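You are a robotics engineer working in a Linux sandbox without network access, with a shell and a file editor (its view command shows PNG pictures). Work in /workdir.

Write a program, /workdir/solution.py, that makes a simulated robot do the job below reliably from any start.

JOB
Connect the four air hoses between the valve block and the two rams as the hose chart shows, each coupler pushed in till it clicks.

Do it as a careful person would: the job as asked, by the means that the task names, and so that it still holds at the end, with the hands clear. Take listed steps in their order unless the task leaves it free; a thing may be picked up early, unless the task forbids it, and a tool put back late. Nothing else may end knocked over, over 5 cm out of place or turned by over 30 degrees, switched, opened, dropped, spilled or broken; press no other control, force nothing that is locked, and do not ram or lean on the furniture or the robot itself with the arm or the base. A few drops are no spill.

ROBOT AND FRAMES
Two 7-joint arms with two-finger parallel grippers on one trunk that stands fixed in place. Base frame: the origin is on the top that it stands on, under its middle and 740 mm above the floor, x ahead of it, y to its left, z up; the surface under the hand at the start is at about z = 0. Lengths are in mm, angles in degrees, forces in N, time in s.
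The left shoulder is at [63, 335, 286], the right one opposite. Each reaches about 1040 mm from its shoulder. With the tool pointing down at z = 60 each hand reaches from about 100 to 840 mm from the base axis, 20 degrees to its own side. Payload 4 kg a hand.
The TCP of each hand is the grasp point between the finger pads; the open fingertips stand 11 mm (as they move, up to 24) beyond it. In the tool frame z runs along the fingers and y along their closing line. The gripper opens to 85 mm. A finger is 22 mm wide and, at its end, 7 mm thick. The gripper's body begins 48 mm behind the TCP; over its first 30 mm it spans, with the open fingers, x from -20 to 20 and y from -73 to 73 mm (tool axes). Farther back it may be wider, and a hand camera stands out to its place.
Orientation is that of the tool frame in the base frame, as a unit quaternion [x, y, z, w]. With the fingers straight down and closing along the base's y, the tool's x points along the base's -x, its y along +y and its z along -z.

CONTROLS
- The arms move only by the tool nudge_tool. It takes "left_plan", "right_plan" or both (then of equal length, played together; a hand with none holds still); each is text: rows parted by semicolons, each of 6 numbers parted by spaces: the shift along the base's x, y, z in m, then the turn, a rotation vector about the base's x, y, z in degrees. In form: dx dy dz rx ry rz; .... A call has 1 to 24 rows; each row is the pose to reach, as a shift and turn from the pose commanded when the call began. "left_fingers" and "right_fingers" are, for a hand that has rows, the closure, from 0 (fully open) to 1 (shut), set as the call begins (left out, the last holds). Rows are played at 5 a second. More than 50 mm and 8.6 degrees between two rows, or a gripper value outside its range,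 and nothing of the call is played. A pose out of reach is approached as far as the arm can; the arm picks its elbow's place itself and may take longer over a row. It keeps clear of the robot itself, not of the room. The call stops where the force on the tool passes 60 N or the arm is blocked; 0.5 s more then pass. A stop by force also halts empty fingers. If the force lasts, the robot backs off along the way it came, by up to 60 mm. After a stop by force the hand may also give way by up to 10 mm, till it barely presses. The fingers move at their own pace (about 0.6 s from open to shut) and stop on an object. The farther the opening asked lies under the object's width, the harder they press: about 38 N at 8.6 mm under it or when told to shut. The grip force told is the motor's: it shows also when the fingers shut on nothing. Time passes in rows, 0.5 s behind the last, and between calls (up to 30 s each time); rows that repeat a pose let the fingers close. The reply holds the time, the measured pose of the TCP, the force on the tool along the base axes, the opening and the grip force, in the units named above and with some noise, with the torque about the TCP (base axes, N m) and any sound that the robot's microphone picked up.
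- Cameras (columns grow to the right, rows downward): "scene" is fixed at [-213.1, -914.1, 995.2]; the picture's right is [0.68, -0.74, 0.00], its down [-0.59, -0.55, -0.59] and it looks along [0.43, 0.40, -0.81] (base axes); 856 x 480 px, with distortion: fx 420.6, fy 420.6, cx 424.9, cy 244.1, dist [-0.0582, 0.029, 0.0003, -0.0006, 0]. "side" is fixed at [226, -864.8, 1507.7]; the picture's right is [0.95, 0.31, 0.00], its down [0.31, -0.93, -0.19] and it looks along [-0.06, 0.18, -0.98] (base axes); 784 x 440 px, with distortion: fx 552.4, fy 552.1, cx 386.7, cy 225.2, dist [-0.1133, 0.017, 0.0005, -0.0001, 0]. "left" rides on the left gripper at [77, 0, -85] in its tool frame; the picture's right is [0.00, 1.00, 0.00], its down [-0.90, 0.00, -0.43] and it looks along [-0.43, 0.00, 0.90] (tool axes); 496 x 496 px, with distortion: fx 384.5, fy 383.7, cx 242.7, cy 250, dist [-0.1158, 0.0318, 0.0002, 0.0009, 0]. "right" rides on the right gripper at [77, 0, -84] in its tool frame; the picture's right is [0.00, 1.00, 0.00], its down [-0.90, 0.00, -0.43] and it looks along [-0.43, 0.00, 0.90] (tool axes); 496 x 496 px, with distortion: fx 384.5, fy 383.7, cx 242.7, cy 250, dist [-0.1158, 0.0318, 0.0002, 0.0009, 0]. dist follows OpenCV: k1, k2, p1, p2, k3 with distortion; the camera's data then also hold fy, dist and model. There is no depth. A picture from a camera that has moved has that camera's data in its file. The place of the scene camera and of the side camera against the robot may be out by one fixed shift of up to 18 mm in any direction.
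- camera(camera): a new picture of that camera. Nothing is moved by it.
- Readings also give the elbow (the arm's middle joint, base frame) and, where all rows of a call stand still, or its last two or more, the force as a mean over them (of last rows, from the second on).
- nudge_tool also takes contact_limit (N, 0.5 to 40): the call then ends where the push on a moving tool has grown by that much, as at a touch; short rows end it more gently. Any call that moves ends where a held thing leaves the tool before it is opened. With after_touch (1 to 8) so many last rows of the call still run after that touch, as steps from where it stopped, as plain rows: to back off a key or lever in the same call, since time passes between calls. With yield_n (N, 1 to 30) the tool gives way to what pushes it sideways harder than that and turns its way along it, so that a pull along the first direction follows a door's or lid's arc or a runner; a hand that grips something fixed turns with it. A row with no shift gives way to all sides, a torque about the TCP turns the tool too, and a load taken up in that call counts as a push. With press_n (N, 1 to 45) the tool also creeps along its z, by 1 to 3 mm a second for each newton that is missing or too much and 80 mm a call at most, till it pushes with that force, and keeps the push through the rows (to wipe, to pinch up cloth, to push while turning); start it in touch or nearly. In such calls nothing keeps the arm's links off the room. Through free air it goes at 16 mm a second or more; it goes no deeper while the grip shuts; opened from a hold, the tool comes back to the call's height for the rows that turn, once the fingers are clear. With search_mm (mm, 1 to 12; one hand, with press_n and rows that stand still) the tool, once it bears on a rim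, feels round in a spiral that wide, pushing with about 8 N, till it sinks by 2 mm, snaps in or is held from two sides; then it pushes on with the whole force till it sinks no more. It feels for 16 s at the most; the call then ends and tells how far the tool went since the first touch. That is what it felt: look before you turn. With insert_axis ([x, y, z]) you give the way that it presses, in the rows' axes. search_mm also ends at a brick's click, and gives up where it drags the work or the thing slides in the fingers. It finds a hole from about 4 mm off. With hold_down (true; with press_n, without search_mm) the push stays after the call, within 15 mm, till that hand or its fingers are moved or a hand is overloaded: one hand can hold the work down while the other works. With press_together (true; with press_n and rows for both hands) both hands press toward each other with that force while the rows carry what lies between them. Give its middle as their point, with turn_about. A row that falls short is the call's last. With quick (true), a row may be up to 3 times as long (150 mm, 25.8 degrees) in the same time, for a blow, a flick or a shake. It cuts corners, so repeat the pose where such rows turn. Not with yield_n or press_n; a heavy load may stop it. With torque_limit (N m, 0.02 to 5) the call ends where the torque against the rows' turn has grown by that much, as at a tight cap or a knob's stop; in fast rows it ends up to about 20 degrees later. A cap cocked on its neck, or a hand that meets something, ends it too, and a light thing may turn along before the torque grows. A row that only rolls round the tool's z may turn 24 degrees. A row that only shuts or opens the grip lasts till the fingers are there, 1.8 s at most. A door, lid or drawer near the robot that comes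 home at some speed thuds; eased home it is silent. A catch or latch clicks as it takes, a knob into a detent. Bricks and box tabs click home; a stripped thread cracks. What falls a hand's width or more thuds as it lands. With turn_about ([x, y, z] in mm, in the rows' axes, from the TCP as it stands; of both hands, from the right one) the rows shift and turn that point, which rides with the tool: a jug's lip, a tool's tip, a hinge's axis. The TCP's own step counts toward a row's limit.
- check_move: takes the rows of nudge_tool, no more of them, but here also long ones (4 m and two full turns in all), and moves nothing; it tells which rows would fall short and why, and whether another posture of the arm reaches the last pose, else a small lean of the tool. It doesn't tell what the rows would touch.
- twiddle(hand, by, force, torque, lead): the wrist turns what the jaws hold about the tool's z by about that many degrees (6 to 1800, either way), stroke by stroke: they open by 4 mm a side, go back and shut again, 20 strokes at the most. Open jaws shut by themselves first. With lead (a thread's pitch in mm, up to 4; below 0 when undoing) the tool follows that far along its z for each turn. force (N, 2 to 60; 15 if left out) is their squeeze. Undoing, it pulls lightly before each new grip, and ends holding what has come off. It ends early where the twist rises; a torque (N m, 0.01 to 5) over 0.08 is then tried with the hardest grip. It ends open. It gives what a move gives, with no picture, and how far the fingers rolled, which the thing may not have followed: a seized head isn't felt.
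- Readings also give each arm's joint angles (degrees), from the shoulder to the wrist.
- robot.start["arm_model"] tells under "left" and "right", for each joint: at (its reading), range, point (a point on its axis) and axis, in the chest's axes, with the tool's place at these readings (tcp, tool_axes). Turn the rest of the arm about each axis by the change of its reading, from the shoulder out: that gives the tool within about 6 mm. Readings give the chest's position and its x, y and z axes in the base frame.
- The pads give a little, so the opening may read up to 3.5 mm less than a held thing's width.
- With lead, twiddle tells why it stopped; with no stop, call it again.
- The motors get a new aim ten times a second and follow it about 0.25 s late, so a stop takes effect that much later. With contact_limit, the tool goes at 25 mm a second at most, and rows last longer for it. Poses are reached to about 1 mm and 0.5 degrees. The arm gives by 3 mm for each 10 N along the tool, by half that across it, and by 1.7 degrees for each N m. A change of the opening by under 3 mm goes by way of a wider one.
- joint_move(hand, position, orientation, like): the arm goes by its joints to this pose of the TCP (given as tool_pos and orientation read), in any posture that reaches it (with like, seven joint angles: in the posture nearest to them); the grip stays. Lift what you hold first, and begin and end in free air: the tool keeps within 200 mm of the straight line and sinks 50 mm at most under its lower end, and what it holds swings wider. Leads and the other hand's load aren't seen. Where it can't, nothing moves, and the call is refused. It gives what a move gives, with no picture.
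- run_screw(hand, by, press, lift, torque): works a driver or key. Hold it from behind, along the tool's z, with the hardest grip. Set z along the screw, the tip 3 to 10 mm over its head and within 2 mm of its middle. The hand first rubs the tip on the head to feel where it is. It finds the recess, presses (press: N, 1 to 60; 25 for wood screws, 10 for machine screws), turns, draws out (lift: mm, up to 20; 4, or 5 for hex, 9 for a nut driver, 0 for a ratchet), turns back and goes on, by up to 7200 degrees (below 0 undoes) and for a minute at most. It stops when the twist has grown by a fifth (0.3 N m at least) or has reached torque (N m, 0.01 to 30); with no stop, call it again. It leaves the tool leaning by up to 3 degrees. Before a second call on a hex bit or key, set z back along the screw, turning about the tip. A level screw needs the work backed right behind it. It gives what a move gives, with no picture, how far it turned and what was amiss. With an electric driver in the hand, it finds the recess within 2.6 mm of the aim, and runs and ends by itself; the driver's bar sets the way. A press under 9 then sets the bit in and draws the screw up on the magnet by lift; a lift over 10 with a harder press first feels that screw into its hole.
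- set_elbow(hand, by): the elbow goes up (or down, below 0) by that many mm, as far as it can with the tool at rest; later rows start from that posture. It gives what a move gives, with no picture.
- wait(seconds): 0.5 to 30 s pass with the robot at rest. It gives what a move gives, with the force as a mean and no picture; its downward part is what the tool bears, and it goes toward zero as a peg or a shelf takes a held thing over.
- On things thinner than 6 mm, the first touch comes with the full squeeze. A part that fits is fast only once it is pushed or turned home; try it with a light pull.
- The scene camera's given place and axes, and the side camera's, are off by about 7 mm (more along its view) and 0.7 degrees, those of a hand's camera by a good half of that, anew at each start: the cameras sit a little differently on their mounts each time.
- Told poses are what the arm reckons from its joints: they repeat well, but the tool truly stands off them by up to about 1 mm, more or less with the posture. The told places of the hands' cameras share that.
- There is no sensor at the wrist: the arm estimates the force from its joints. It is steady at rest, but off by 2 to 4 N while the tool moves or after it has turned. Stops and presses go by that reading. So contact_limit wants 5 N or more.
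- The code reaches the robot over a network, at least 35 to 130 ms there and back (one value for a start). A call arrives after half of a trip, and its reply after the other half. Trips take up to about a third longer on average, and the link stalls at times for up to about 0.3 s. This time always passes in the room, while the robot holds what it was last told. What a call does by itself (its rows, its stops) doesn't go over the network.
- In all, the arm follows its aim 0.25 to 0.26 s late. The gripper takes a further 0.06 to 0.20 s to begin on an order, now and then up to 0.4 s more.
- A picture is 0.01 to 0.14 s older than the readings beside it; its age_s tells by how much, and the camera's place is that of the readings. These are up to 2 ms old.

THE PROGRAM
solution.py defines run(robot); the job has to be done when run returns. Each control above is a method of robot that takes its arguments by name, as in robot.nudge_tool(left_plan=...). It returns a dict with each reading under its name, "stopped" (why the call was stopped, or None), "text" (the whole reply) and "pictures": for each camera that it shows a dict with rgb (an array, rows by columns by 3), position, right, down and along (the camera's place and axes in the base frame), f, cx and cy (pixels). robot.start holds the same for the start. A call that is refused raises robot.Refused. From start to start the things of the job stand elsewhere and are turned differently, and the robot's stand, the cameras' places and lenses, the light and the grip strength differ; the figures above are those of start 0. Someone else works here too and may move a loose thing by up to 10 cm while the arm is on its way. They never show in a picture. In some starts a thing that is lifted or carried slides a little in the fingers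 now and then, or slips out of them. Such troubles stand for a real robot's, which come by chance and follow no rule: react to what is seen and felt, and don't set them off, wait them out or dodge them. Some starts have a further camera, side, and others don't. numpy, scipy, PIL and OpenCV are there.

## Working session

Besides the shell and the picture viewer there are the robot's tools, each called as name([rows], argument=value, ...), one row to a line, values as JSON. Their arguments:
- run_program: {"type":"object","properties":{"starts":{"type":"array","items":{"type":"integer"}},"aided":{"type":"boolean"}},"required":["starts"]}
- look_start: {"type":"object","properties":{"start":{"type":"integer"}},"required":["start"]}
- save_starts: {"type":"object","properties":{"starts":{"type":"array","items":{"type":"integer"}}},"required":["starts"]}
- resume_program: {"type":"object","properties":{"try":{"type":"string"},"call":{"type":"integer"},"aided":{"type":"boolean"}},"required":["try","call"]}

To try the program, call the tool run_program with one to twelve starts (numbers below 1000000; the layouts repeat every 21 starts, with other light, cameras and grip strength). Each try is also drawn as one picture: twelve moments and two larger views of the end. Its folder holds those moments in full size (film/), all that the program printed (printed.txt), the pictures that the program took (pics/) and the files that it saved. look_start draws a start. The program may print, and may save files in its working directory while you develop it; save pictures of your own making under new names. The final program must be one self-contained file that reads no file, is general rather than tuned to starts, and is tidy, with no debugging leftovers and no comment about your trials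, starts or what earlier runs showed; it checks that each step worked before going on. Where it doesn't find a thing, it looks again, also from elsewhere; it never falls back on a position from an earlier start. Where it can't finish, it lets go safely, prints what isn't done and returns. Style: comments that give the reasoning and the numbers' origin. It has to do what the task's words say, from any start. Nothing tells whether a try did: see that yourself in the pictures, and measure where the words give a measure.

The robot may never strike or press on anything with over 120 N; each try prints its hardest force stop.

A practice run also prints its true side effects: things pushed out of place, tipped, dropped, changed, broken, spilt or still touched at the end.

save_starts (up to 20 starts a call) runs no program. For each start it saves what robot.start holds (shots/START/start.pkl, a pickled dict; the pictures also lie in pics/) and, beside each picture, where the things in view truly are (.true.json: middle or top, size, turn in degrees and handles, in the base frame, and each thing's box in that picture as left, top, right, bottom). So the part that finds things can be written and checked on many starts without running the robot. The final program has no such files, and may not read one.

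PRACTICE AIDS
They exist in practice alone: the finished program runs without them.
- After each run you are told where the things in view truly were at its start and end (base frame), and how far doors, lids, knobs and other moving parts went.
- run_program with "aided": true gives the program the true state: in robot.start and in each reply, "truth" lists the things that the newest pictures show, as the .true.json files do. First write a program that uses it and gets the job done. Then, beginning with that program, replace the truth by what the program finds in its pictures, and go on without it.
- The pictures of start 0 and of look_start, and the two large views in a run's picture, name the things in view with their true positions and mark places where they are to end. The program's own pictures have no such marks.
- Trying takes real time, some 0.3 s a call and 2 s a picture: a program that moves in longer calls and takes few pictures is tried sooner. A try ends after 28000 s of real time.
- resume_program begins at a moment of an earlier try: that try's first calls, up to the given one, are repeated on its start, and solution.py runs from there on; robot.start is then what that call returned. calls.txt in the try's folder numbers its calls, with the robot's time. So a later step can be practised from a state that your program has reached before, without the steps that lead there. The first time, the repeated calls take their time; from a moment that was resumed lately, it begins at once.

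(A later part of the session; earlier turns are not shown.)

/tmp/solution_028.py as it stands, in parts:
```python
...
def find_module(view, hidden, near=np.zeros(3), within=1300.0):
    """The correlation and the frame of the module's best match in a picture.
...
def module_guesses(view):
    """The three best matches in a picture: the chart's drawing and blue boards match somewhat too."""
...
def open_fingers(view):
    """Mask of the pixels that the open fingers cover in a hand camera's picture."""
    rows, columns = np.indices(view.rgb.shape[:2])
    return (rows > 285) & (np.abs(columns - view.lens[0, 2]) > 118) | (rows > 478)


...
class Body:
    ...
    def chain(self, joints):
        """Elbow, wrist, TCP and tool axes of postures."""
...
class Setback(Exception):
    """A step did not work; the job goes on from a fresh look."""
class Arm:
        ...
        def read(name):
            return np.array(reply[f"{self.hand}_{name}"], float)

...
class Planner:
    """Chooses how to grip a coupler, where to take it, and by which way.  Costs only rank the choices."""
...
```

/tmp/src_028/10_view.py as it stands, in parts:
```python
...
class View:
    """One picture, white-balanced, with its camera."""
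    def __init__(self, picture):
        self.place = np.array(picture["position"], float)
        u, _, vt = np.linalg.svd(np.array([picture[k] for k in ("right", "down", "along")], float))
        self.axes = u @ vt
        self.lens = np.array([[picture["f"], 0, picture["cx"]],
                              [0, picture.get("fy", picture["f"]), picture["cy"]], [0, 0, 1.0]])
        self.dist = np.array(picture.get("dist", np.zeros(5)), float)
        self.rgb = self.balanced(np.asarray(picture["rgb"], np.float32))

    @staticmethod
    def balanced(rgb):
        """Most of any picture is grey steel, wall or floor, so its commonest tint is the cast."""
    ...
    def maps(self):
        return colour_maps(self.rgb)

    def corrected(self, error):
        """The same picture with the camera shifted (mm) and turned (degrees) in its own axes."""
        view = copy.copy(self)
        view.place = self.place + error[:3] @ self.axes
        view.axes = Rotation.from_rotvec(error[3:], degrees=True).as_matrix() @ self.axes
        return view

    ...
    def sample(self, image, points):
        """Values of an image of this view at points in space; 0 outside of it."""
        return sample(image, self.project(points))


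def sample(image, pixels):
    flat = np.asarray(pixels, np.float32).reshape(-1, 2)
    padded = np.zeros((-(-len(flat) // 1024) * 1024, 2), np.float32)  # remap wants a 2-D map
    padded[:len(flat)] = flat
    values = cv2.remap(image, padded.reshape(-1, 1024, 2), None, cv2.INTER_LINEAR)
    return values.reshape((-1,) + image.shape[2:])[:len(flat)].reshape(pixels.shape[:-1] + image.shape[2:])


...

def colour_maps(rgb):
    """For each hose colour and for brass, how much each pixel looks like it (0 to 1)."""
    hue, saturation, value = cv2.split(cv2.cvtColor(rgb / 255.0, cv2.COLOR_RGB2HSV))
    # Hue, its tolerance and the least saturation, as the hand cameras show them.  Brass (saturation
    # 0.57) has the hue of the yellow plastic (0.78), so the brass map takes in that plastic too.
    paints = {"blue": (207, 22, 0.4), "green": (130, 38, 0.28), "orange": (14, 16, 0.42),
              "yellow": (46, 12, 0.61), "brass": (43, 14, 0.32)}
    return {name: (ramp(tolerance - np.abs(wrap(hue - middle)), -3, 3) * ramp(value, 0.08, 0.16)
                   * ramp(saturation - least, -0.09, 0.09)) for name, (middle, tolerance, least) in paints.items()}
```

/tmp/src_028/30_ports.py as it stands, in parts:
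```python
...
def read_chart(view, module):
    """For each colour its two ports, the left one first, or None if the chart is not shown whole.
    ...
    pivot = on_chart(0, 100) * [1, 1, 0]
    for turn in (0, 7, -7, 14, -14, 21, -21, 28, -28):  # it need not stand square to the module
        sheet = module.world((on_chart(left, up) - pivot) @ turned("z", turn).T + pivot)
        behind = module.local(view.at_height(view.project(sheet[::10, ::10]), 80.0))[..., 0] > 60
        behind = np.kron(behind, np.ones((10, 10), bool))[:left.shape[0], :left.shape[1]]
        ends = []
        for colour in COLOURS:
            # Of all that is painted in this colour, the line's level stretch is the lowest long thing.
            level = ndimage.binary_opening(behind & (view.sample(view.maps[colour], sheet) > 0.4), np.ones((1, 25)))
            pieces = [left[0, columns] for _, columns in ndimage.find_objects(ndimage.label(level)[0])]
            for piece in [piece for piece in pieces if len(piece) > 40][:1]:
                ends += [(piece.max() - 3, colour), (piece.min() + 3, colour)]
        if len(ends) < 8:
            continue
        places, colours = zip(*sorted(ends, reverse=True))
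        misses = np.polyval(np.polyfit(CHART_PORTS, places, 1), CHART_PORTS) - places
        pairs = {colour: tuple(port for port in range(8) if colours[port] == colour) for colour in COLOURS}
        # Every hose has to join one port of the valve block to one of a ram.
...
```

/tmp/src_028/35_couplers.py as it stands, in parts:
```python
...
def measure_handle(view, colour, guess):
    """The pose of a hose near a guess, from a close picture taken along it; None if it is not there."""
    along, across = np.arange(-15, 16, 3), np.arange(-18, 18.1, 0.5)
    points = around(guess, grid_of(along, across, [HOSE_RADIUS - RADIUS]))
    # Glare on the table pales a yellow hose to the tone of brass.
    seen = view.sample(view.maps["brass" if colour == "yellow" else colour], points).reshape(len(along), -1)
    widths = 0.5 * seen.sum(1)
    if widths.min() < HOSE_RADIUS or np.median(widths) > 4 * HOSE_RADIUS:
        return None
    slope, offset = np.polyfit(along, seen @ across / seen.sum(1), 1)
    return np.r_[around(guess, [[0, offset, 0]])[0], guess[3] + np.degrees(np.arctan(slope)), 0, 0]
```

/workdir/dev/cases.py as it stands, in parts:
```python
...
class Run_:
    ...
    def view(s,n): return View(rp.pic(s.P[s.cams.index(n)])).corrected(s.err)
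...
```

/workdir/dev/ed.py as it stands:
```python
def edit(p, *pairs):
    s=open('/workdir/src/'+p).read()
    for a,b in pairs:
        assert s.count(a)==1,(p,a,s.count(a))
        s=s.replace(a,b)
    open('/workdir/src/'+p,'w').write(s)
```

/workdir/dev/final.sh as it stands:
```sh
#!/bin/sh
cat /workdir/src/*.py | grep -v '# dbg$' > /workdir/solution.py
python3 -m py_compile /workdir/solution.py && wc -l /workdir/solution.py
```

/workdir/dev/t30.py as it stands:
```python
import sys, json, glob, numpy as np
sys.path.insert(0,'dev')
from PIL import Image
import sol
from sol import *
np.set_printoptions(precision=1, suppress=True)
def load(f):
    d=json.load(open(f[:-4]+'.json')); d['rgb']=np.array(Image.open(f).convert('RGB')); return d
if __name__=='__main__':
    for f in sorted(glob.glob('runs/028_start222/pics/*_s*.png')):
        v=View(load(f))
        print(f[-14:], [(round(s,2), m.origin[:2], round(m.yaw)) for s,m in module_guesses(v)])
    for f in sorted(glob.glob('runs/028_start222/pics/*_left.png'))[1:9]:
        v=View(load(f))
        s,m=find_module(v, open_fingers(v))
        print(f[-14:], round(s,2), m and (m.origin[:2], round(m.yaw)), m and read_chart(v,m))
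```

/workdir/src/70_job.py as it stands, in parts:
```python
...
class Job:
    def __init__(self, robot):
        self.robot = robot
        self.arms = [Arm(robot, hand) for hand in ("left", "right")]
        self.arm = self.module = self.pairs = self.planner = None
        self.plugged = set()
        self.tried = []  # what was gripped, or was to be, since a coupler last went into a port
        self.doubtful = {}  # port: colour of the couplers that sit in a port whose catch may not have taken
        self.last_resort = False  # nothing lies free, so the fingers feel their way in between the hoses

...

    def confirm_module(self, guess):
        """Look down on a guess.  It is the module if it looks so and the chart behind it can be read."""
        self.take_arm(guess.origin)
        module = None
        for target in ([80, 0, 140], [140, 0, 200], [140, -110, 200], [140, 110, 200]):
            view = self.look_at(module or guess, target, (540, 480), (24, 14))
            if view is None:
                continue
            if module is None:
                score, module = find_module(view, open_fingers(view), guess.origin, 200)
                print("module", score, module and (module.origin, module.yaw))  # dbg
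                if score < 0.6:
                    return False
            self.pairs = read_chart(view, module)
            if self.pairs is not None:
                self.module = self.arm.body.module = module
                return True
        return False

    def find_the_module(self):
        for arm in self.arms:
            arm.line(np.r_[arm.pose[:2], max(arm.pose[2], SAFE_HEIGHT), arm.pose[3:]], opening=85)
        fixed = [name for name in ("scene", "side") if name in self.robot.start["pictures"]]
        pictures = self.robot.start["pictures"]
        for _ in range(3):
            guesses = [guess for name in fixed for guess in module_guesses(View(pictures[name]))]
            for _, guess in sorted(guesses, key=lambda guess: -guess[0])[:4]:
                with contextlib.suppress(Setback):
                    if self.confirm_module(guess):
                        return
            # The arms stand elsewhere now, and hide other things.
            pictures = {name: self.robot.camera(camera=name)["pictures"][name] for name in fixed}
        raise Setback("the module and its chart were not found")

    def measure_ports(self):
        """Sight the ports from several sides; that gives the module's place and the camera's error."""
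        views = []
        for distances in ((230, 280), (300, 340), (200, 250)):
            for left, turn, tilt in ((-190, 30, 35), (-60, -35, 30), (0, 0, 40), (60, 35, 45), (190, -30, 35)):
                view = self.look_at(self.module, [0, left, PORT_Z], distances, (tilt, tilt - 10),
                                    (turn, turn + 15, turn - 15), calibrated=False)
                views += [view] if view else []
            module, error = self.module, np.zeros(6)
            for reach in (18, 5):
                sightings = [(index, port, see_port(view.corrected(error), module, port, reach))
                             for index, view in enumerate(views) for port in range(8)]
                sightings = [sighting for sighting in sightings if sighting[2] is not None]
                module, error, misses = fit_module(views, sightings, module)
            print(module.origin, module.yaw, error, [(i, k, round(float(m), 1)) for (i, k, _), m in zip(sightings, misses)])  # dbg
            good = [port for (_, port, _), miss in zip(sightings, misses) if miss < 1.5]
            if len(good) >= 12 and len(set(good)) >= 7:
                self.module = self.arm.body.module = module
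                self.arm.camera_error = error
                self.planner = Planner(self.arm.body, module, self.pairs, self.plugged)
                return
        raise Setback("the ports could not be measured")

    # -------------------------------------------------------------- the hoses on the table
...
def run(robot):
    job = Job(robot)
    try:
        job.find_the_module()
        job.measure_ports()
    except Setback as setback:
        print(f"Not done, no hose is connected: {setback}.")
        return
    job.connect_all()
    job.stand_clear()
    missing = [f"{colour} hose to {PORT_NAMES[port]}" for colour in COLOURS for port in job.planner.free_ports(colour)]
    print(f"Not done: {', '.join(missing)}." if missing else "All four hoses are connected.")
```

```bash
cd /workdir; python3 - <<'E'
import sys
sys.path.insert(0,'dev')
from ed import edit
edit('10_view.py',
("""        self.rgb = self.balanced(np.asarray(picture["rgb"], np.float32))
""","""        self.rgb = self.balanced(np.asarray(picture["rgb"], np.float32))
        self.overexposed = np.asarray(picture["rgb"])[..., 0] > 240
"""),
("return colour_maps(self.rgb)","return colour_maps(self.rgb, self.overexposed)"),
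("def colour_maps(rgb):","def colour_maps(rgb, overexposed):"),
("""    # Hue, its tolerance and the least saturation, as the hand cameras show them.""",
"""    # Red clips first, which turns orange toward yellow and yellow toward lemon (60); that is taken back.
    hue = np.where(overexposed & (hue < 75), np.interp(hue, (0, 20, 35, 42, 75), (0, 20, 26, 42, 55)), hue)
    hue = hue.astype(np.float32)
    # Hue, its tolerance and the least saturation, as the hand cameras show them."""),
("""    def corrected(self, error):""",
'''    def pale_map(self, colour):
        """The map for what glare may have paled: yellow then has the tone of brass."""
        return self.maps["brass" if colour == "yellow" else colour]

    def corrected(self, error):'''))
edit('35_couplers.py',
("""    # Glare on the table pales a yellow hose to the tone of brass.
    seen = view.sample(view.maps["brass" if colour == "yellow" else colour], points).reshape(len(along), -1)
""","""    seen = view.sample(view.pale_map(colour), points).reshape(len(along), -1)
"""))
edit('30_ports.py',
("""            level = ndimage.binary_opening(behind & (view.sample(view.maps[colour], sheet) > 0.4), np.ones((1, 25)))
""","""            painted = behind & (view.sample(view.pale_map(colour), sheet) > 0.4)
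            level = ndimage.binary_opening(painted, np.ones((1, 25)))
"""))
edit('70_job.py',
("""        self.arm = self.module = self.pairs = self.planner = None
""","""        self.fixed_cameras = [name for name in ("scene", "side") if name in robot.start["pictures"]]
        self.arm = self.module = self.pairs = self.planner = None
"""),
('''    def confirm_module(self, guess):
        """Look down on a guess.  It is the module if it looks so and the chart behind it can be read."""
''','''    def fixed_views(self):
        return (View(self.robot.camera(camera=name)["pictures"][name]) for name in self.fixed_cameras)

    def confirm_module(self, guess):
        """Look down on a guess.  It is the module if it looks so and the chart behind it can be read."""
'''),
("""            self.pairs = read_chart(view, module)
            if self.pairs is not None:
                self.module = self.arm.body.module = module
                return True
        return False
""","""            for view in itertools.chain([view], self.fixed_views()):  # the sheet may glare from one side
                self.pairs = read_chart(view, module)
                if self.pairs is not None:
                    self.module = self.arm.body.module = module
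                    return True
        return False
"""),
("""        fixed = [name for name in ("scene", "side") if name in self.robot.start["pictures"]]
        pictures = self.robot.start["pictures"]
        for _ in range(3):
            guesses = [guess for name in fixed for guess in module_guesses(View(pictures[name]))]
""","""        views = [View(self.robot.start["pictures"][name]) for name in self.fixed_cameras]
        for _ in range(3):
            guesses = [guess for view in views for guess in module_guesses(view)]
"""),
("""                    if self.confirm_module(guess):
                        return
            # The arms stand elsewhere now, and hide other things.
            pictures = {name: self.robot.camera(camera=name)["pictures"][name] for name in fixed}
        raise Setback("the module and its chart were not found")
""","""                    if self.confirm_module(guess) and self.measure_ports():
                        return
            views = self.fixed_views()  # the arms stand elsewhere now, and hide other things
        raise Setback("the module, its ports or its chart were not found")
"""),
("""                self.planner = Planner(self.arm.body, module, self.pairs, self.plugged)
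                return
        raise Setback("the ports could not be measured")
""","""                self.planner = Planner(self.arm.body, module, self.pairs, self.plugged)
                return True
        return False
"""),
("""        job.find_the_module()
        job.measure_ports()
""","""        job.find_the_module()
"""))
E
sh dev/build.sh; cat dev/build.sh; cp /tmp/solution_028.py dev/old028.py
cat > dev/t33.py <<'E'
import sys
sys.path.insert(0,'dev')
from t30 import *
import old028 as old
GOOD={'blue': (1, 2), 'green': (0, 4), 'orange': (3, 6), 'yellow': (5, 7)}
def mark(p): return '-' if p is None else 'Y' if p==GOOD else 'WRONG'
runs=sorted(glob.glob('runs/02[238]_*'))[int(sys.argv[1])::2]
for run in runs:
    fs=[f for f in sorted(glob.glob(run+'/pics/*_left.png')+glob.glob(run+'/pics/*_right.png')) if '000_' not in f][:4 if '222' in run else 1]
    for f in fs:
        p=load(f); v=View(p); s,m=find_module(v,open_fingers(v))
        line=f'{f[5:]} {s:.2f} '
        for g in (0.6,1,1.25,1.5,1.8):
            q=dict(p,rgb=np.clip(p['rgb']*float(g),0,255).astype(np.uint8))
            line+=f' g{g}:{mark(old.read_chart(old.View(q),m))}{mark(read_chart(View(q),m))}'
        for n in sorted(glob.glob(run+'/pics/000_s*.png')):
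            line+=' '+n[-9:-4]+':'+mark(read_chart(View(load(n)),m))
        print(line,flush=True)
E
(OMP_NUM_THREADS=1 timeout 300 python3 dev/t33.py 0 > /tmp/a0 2>&1 &  OMP_NUM_THREADS=1 timeout 300 python3 dev/t33.py 1 >/tmp/a1 2>&1; wait); cat /tmp/a0 /tmp/a1 | sort
```

```text
#!/bin/sh
cat /workdir/src/*.py > /workdir/dev/sol.py
022_start105/pics/006_right.png 0.78  g0.6:YY g1:YY g1.25:YY g1.5:-Y g1.8:-Y scene:Y _side:-
022_start106/pics/006_right.png 0.82  g0.6:YY g1:YY g1.25:YY g1.5:-Y g1.8:-Y scene:- _side:-
022_start107/pics/006_right.png 0.77  g0.6:YY g1:YY g1.25:-Y g1.5:-Y g1.8:-Y scene:- _side:-
022_start108/pics/006_right.png 0.81  g0.6:YY g1:YY g1.25:YY g1.5:-Y g1.8:-Y scene:- _side:Y
022_start109/pics/006_right.png 0.78  g0.6:YY g1:YY g1.25:YY g1.5:-Y g1.8:-Y scene:Y _side:-
022_start110/pics/006_right.png 0.84  g0.6:YY g1:YY g1.25:YY g1.5:YY g1.8:-Y scene:- _side:Y
022_start111/pics/007_left.png 0.85  g0.6:YY g1:YY g1.25:YY g1.5:-Y g1.8:-Y scene:Y _side:-
022_start112/pics/006_right.png 0.83  g0.6:YY g1:YY g1.25:YY g1.5:-Y g1.8:-Y scene:Y _side:-
022_start113/pics/006_right.png 0.85  g0.6:YY g1:YY g1.25:-Y g1.5:-Y g1.8:-- scene:Y _side:Y
022_start114/pics/006_right.png 0.82  g0.6:YY g1:YY g1.25:YY g1.5:-Y g1.8:-Y scene:Y _side:-
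022_start115/pics/006_right.png 0.76  g0.6:-- g1:-- g1.25:-- g1.5:-- g1.8:-- scene:- _side:-
022_start116/pics/006_right.png 0.75  g0.6:YY g1:YY g1.25:YY g1.5:-Y g1.8:-Y scene:- _side:-
023_start117/pics/007_left.png 0.81  g0.6:-Y g1:-Y g1.25:-Y g1.5:-- g1.8:-- scene:- _side:-
023_start118/pics/007_left.png 0.78  g0.6:-- g1:-- g1.25:-- g1.5:-- g1.8:-- scene:- _side:-
023_start119/pics/006_right.png 0.74  g0.6:-- g1:-- g1.25:-- g1.5:-- g1.8:-- scene:- _side:-
023_start120/pics/007_left.png 0.86  g0.6:YY g1:YY g1.25:YY g1.5:-Y g1.8:-Y scene:Y _side:-
023_start121/pics/006_right.png 0.78  g0.6:YY g1:YY g1.25:YY g1.5:-Y g1.8:-Y scene:Y _side:-
023_start122/pics/006_right.png 0.84  g0.6:YY g1:YY g1.25:YY g1.5:-Y g1.8:-Y scene:- _side:-
023_start123/pics/006_right.png 0.80  g0.6:YY g1:YY g1.25:-Y g1.5:-Y g1.8:-- scene:Y _side:Y
023_start124/pics/006_right.png 0.81  g0.6:YY g1:YY g1.25:YY g1.5:-Y g1.8:-Y scene:Y _side:-
023_start125/pics/006_right.png 0.73  g0.6:-- g1:-- g1.25:-- g1.5:-- g1.8:-- scene:- _side:-
023_start138/pics/007_left.png 0.82  g0.6:YY g1:YY g1.25:YY g1.5:YY g1.8:-Y scene:Y _side:-
023_start139/pics/007_left.png 0.77  g0.6:-- g1:-- g1.25:-- g1.5:-- g1.8:-- scene:Y _side:-
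023_start141/pics/007_left.png 0.85  g0.6:YY g1:YY g1.25:YY g1.5:-Y g1.8:-Y scene:Y _side:-
028_start212/pics/006_right.png 0.78  g0.6:YY g1:YY g1.25:YY g1.5:YY g1.8:-Y scene:Y _side:Y
028_start214/pics/006_right.png 0.78  g0.6:YY g1:YY g1.25:-Y g1.5:-Y g1.8:-- scene:Y _side:-
028_start216/pics/007_left.png 0.84  g0.6:YY g1:YY g1.25:-Y g1.5:-Y g1.8:-- scene:Y _side:-
028_start219/pics/006_right.png 0.83  g0.6:YY g1:YY g1.25:YY g1.5:-Y g1.8:-Y scene:Y _side:-
028_start222/pics/007_left.png 0.80  g0.6:-- g1:-Y g1.25:-Y g1.5:-- g1.8:-- scene:- _side:-
028_start222/pics/010_left.png 0.79  g0.6:-- g1:-Y g1.25:-- g1.5:-- g1.8:-- scene:- _side:-
028_start223/pics/007_left.png 0.81  g0.6:-- g1:-- g1.25:-- g1.5:-- g1.8:-- scene:Y _side:-
028_start225/pics/007_left.png 0.81  g0.6:YY g1:YY g1.25:YY g1.5:YY g1.8:-Y scene:Y _side:-
028_start228/pics/007_right.png 0.80  g0.6:YY g1:YY g1.25:YY g1.5:YY g1.8:YY scene:Y _side:Y
028_start230/pics/006_right.png 0.81  g0.6:YY g1:YY g1.25:YY g1.5:-Y g1.8:-- scene:- _side:-
```

```bash
cd /workdir; tail -n 3 /tmp/a0 /tmp/a1 | cut -c1-150; sh dev/final.sh; awk 'length>120' solution.py | wc -l; cat dev/stub.py; cp dev/stub.py solution.py
```

```text
==> /tmp/a0 <==
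028_start216/pics/007_left.png 0.84  g0.6:YY g1:YY g1.25:-Y g1.5:-Y g1.8:-- scene:Y _side:-
028_start222/pics/007_left.png 0.80  g0.6:-- g1:-Y g1.25:-Y g1.5:-- g1.8:-- scene:- _side:-
028_start222/pics/010_left.png 0.79  g0.6:-- g1:-Y g1.25:-- g1.5:-- g1.8:-- scene:- _side:-

==> /tmp/a1 <==
028_start225/pics/007_left.png 0.81  g0.6:YY g1:YY g1.25:YY g1.5:YY g1.8:-Y scene:Y _side:-
028_start228/pics/007_right.png 0.80  g0.6:YY g1:YY g1.25:YY g1.5:YY g1.8:YY scene:Y _side:Y
028_start230/pics/006_right.png 0.81  g0.6:YY g1:YY g1.25:YY g1.5:-Y g1.8:-- scene:- _side:-
1733 /workdir/solution.py
0
import sys; sys.path.insert(0,'/workdir/dev')
import contextlib, traceback
import sol
from spy import Spy
def run(robot):
    with open('log.txt', 'w', buffering=1) as f, contextlib.redirect_stdout(f):
        try:
            sol.run(Spy(robot))
        except Exception:
            traceback.print_exc(file=f)
    print(''.join(l[:90].rstrip()+'\n' for l in open('log.txt') if l.startswith(('blue','green','orange','yellow','All','Not','Trace')) and 'connected to' not in l)[-600:])
```

run_program(starts=[222])

```text
start 222: the program ran to its end; ended at 590 s after 250 calls; force stops 0; side effects: none; picture: runs/029_start222/film.png
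truly, at the start (base frame, mm): blue air hose middle [377.0, 112.0, 4.0]; blue coupler middle [262.0, -31.0, 8.0], turned 140.0 degrees; blue coupler middle [502.0, 247.0, 8.0], turned -42.0 degrees; orange air hose middle [565.0, 504.0, 4.0]; orange coupler middle [445.0, 352.0, 8.0], turned 141.0 degrees; orange coupler middle [695.0, 648.0, 8.0], turned -41.0 degrees; green air hose middle [513.0, 347.0, 4.0]; green coupler middle [398.0, 166.0, 8.0], turned 147.0 degrees; green coupler middle [638.0, 519.0, 8.0], turned -35.0 degrees; yellow air hose middle [243.0, 228.0, 4.0]; yellow coupler middle [122.0, 77.0, 8.0], turned 140.0 degrees; yellow coupler middle [374.0, 370.0, 8.0], turned -42.0 degrees; hose chart middle [264.0, 576.0, 183.0], turned 37.0 degrees
truly, at the end (base frame, mm): blue air hose middle [339.0, 214.0, 27.0]; blue coupler middle [299.0, 313.0, 40.0], turned 60.0 degrees; blue coupler middle [242.0, 255.0, 40.0], turned 47.0 degrees; orange air hose middle [460.0, 336.0, 25.0]; orange coupler middle [331.0, 344.0, 40.0], turned 50.0 degrees; orange coupler middle [451.0, 465.0, 40.0], turned 45.0 degrees; green air hose middle [341.0, 219.0, 31.0]; green coupler middle [183.0, 196.0, 40.0], turned 42.0 degrees; green coupler middle [363.0, 376.0, 40.0], turned 31.0 degrees; yellow air hose middle [522.0, 397.0, 30.0]; yellow coupler middle [511.0, 524.0, 40.0], turned 44.0 degrees; yellow coupler middle [394.0, 408.0, 40.0], turned -135.0 degrees; hose chart middle [264.0, 576.0, 183.0], turned 37.0 degrees
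All four hoses are connected.
```

```bash
cd /workdir; sh dev/final.sh; ps aux --sort=-%cpu | head -5 | cut -c1-160; grep -v '^  #' runs/029_start222/log.txt | grep -E '^(module|\[|measured|held|pull|  seat|blue|green|orange|yellow|All|Not|Trace|taken)' | cut -c1-190; python3 - <<'E'
from PIL import Image, ImageDraw
import glob
fs=sorted(glob.glob('runs/029_start222/pics/*_left.png'))
fs=fs[7:10]+fs[10:13]+fs[-2:]
im=Image.new('RGB',(4*400,2*400))
for i,f in enumerate(fs):
    a=Image.open(f).resize((400,400)); ImageDraw.Draw(a).text((5,5),f[-12:],fill=(255,0,0)); im.paste(a,(i%4*400,i//4*400))
im.save('view/m222.png')
E
```

```text
1733 /workdir/solution.py
USER       PID %CPU %MEM    VSZ   RSS TTY      STAT START   TIME COMMAND
root      9610  0.3  0.0      0     0 ?        I    01:49   0:06 [kdamond.0]
root         1  0.3  0.3  63372 12384 ?        S<Ll Dec23   4:27 /process_api --firecracker-init --addr 0.0.0.0:2024 --max-ws-buffer-size 32768 --block-local-co
root        43  0.1  0.0      0     0 ?        SN   Dec23   1:45 [khugepaged]
module 0.8000220783939571 (array([348., 365.,   0.]), 134.4)
[338.6 368.1   0. ] 134.98919321119334 [-0.6  5.3 -3.1  0.7 -0.1  0.1] [(0, 5, 0.2), (0, 6, 0.8), (0, 7, 0.4), (1, 2, 0.3), (1, 3, 0.5), (1, 4, 0.2), (1, 5, 0.5), (1, 6, 0.1), (2, 2, 0.3), (
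measured [449.5 359.3   8.  230.   -0.    0. ] guess [450.8 359.8   8.  229.8   0.    0. ]
taken (0, 0) 3 0 [ 0.  0.  0. -0. -0.  0.] way yaws [95. 95. 95. 95. 95. 55. 55. 55. 55. 55.  0.  0.  0.  0.] top 407.0
held [ 0.  0.  0. -0. -0.  0.] -> [ 0.  -0.   0.5  0.1  1.7  0. ] 0.02451388393345176
pull 0.02301131935340608 5.109107619892773 {'snap'}
orange hose: connected to valve 2
measured [671.8 385.5   8.   34.2  -0.    0. ] guess [670.7 385.5   8.   33.9   0.    0. ]
taken (0, 0) 6 0 [ 0.  0.  0. -0. -0.  0.] way yaws [-101. -101. -101. -101.  -40.    0.    0.    0.    0.] top 110.0
held [ 0.  0.  0. -0. -0.  0.] -> [-0.4 -0.   0.2 -0.   1.1  0. ] 0.01581348276391003
pull 0.21670337588244445 5.510437192015576 {'snap'}
orange hose: connected to nozzle ram A
measured [267.2 -22.8   8.  229.4  -0.    0. ] guess [268.3 -22.2   8.  229.5   0.    0. ]
taken (0, 0) 2 9 [ 0.  0.  0. -0. -0.  0.] way yaws [ 95.  94.  94.  94.  94. -55. -55. -55. -55. -55.   0.   0.   0.   0.] top 407.0
held [ 0.  0.  0. -0. -0.  0.] -> [ 1.2 -0.  -0.4  0.  -1.5  0. ] 0.020127734148088036
pull -0.387343656649271 4.6890283452920185 {'snap'}
blue hose: connected to valve 1
measured [400.  -11.4   8.  270.9  -0.    0. ] guess [399.9 -10.2   8.  270.5   0.    0. ]
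taken (0, 0) 1 17 [ 0.  0.  0. -0. -0.  0.] way yaws [135. 136. 136. 136.  54.   0.   0.   0.   0.] top 106.9413329174125
held [ 0.  0.  0. -0. -0.  0.] -> [ 0.1 -0.1 -0.3  0.  -0.2  0. ] 0.021656163343532774
pull 0.2895284953173864 5.228853471384964 {'snap'}
blue hose: connected to dose ram B
measured [126.8  84.6   8.  229.7  -0.    0. ] guess [127.8  83.6   8.  231.    0.    0. ]
taken (0, 0) 7 0 [-0.  -0.  -0.2  0.   5.   0. ] way yaws [ 96.  95.  95.  95.  95. -55. -55. -55. -55. -55.   0.   0.   0.   0.] top 427.0
held [-0.  -0.  -0.2  0.   5.   0. ] -> [ 1.3 -0.  -0.6 -0.   4.3  0. ] 0.040170830394293235
pull -1.3442920638864206 5.434027458232329 {'snap'}
yellow hose: connected to nozzle ram B
measured [582.7 176.5   4.  266.   -2.2   0. ] guess [582.2 174.4   8.  267.    0.    0. ]
taken (0, 0) 5 0 [ 0.  0.  0. -0. -0.  0.] way yaws [132. 131. 131. 131.  52.   0.   0.   0.   0.] top 110.0
held [ 0.  0.  0. -0. -0.  0.] -> [ 1.1  0.1 -0.1  0.   0.1  0. ] 0.0523424188612288
pull -1.847069073631634 5.389422435924769 {'snap'}
yellow hose: connected to valve 4
measured [632.4 514.2   4.3  55.3  -1.9   0. ] guess [631.5 512.    8.   55.8   0.    0. ]
taken (0, 0) 4 0 [-1.   0.  -0.2 -0.  -7.   0. ] way yaws [-79. -80. -80. -80. -80. -55. -55. -55. -55. -55.   0.   0.   0.   0.] top 466.0
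held [-1.   0.  -0.2 -0.  -7.   0. ] -> [-2.3  0.  -0.3 -0.  -4.   0. ] 0.016158377277219287
pull -1.0427009881167741 5.057749692679858 {'snap'}
green hose: connected to valve 3
measured [580.1  22.5  -0.6 297.9  -7.8   0. ] guess [582.2  23.6   8.  300.    0.    0. ]
taken (0, 0) 0 0 [ -1.9  -0.   -0.2  -0.  -14.    0. ] way yaws [165. 163. 163. 163.  65.   0.   0.   0.   0.] top 108.62258370196625
held [ -1.9  -0.   -0.2  -0.  -14.    0. ] -> [ -0.9  -0.1  -0.2   0.  -15.2   0. ] 0.018934353968476213
pull -1.1268667060795343 5.2682775904580605 {'snap'}
green hose: connected to dose ram A
  seat 1 0.7
  seat 2 0.7
  seat 0 0.5
  seat 4 0.3
  seat 3 -0.2
  seat 6 False
  seat 5 False
  seat 7 False
  seat 6 -0.1
  seat 5 -0.3
  seat 7 -1.0
All four hoses are connected.
```

View /workdir/view/m222.png

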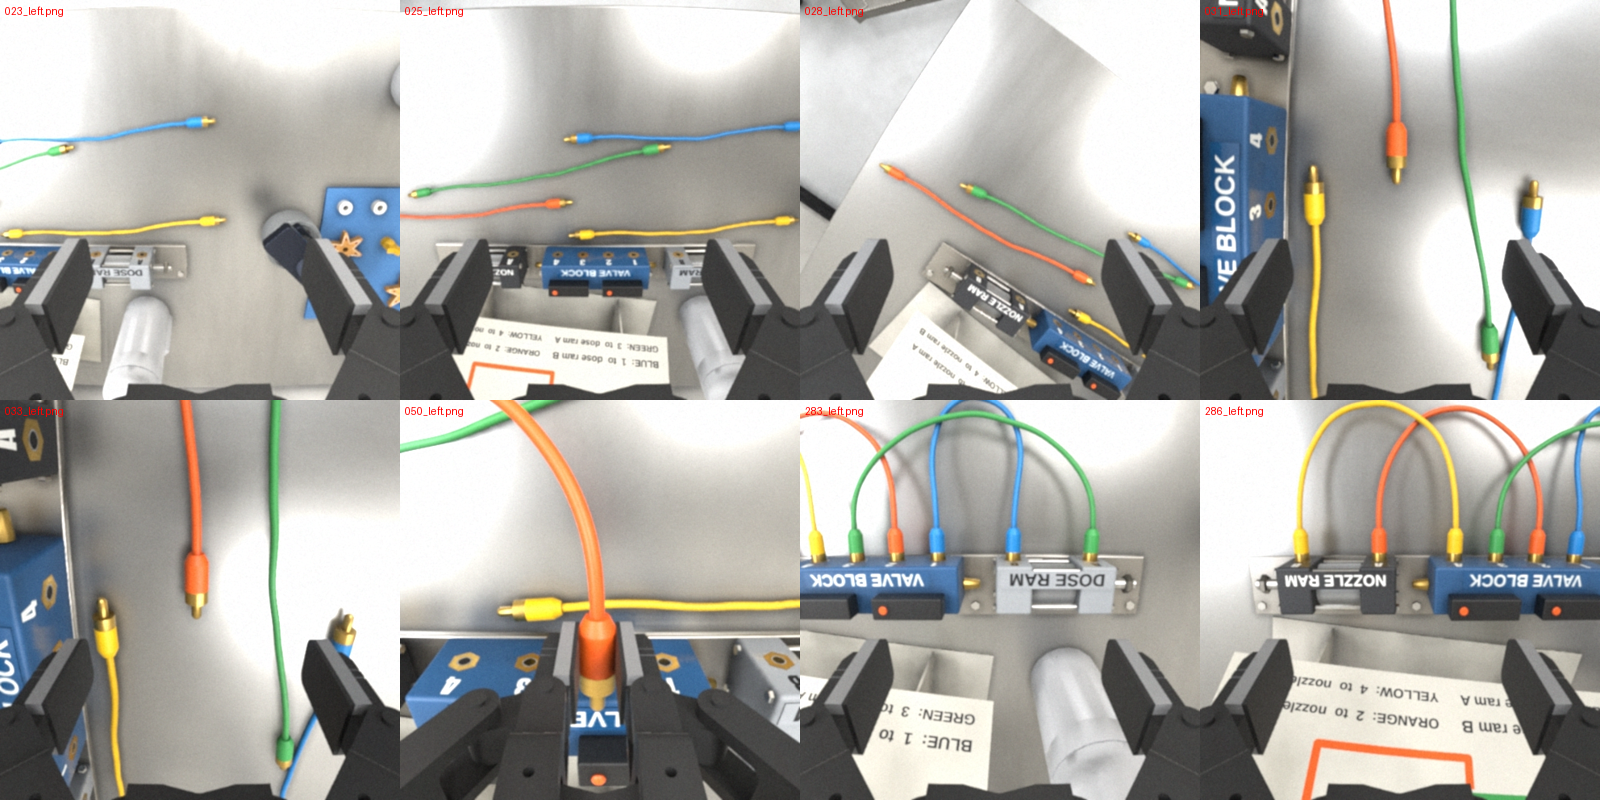

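```bash
cd /workdir; python3 - <<'E'
import sys
sys.path.insert(0,'dev')
from ed import edit
edit('70_job.py',
('''"""Sight the ports from several sides; that gives the module's place and the camera's error."""''',
 '''"""Sight the ports from several sides, for the module's place and the camera's error; False if it fails."""'''),
('''    def fixed_views(self):
''','''    def fixed_views(self):
        """New pictures of the fixed cameras, each taken only when it is asked for."""
'''),
('''    def find_the_module(self):
''','''    def find_the_module(self):
        """Try the fixed cameras' best guesses till one is confirmed and its ports are measured."""
'''))
E
sh dev/build.sh; sh dev/final.sh; awk 'length>120' solution.py | wc -l; grep -c dbg solution.py; grep -nE "open\(|pickle|truth|start [0-9]|trial|earlier run|/workdir" solution.py; diff /tmp/solution_028.py solution.py; cp solution.py /tmp/solution_030.py; rm -rf /tmp/src_030; cp -r src /tmp/src_030
```

```text
1735 /workdir/solution.py
0
0
121a122
>         self.overexposed = np.asarray(picture["rgb"])[..., 0] > 240
140c141,145
<         return colour_maps(self.rgb)
---
>         return colour_maps(self.rgb, self.overexposed)
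> 
>     def pale_map(self, colour):
>         """The map for what glare may have paled: yellow then has the tone of brass."""
>         return self.maps["brass" if colour == "yellow" else colour]
200c205
< def colour_maps(rgb):
---
> def colour_maps(rgb, overexposed):
202a208,210
>     # Red clips first, which turns orange toward yellow and yellow toward lemon (60); that is taken back.
>     hue = np.where(overexposed & (hue < 75), np.interp(hue, (0, 20, 35, 42, 75), (0, 20, 26, 42, 55)), hue)
>     hue = hue.astype(np.float32)
385c393,394
<             level = ndimage.binary_opening(behind & (view.sample(view.maps[colour], sheet) > 0.4), np.ones((1, 25)))
---
>             painted = behind & (view.sample(view.pale_map(colour), sheet) > 0.4)
>             level = ndimage.binary_opening(painted, np.ones((1, 25)))
549,550c558
<     # Glare on the table pales a yellow hose to the tone of brass.
<     seen = view.sample(view.maps["brass" if colour == "yellow" else colour], points).reshape(len(along), -1)
---
>     seen = view.sample(view.pale_map(colour), points).reshape(len(along), -1)
1275a1284
>         self.fixed_cameras = [name for name in ("scene", "side") if name in robot.start["pictures"]]
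1300a1310,1313
>     def fixed_views(self):
>         """New pictures of the fixed cameras, each taken only when it is asked for."""
>         return (View(self.robot.camera(camera=name)["pictures"][name]) for name in self.fixed_cameras)
> 
1313,1316c1326,1330
<             self.pairs = read_chart(view, module)
<             if self.pairs is not None:
<                 self.module = self.arm.body.module = module
<                 return True
---
>             for view in itertools.chain([view], self.fixed_views()):  # the sheet may glare from one side
>                 self.pairs = read_chart(view, module)
>                 if self.pairs is not None:
>                     self.module = self.arm.body.module = module
>                     return True
1319a1334
>         """Try the fixed cameras' best guesses till one is confirmed and its ports are measured."""
1322,1323c1337
<         fixed = [name for name in ("scene", "side") if name in self.robot.start["pictures"]]
<         pictures = self.robot.start["pictures"]
---
>         views = [View(self.robot.start["pictures"][name]) for name in self.fixed_cameras]
1325c1339
<             guesses = [guess for name in fixed for guess in module_guesses(View(pictures[name]))]
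---
>             guesses = [guess for view in views for guess in module_guesses(view)]
1328c1342
<                     if self.confirm_module(guess):
---
>                     if self.confirm_module(guess) and self.measure_ports():
1330,1332c1344,1345
<             # The arms stand elsewhere now, and hide other things.
<             pictures = {name: self.robot.camera(camera=name)["pictures"][name] for name in fixed}
<         raise Setback("the module and its chart were not found")
---
>             views = self.fixed_views()  # the arms stand elsewhere now, and hide other things
>         raise Setback("the module, its ports or its chart were not found")
1335c1348
<         """Sight the ports from several sides; that gives the module's place and the camera's error."""
---
>         """Sight the ports from several sides, for the module's place and the camera's error; False if it fails."""
1353,1354c1366,1367
<                 return
<         raise Setback("the ports could not be measured")
---
>                 return True
>         return False
1716d1728
<         job.measure_ports()
```

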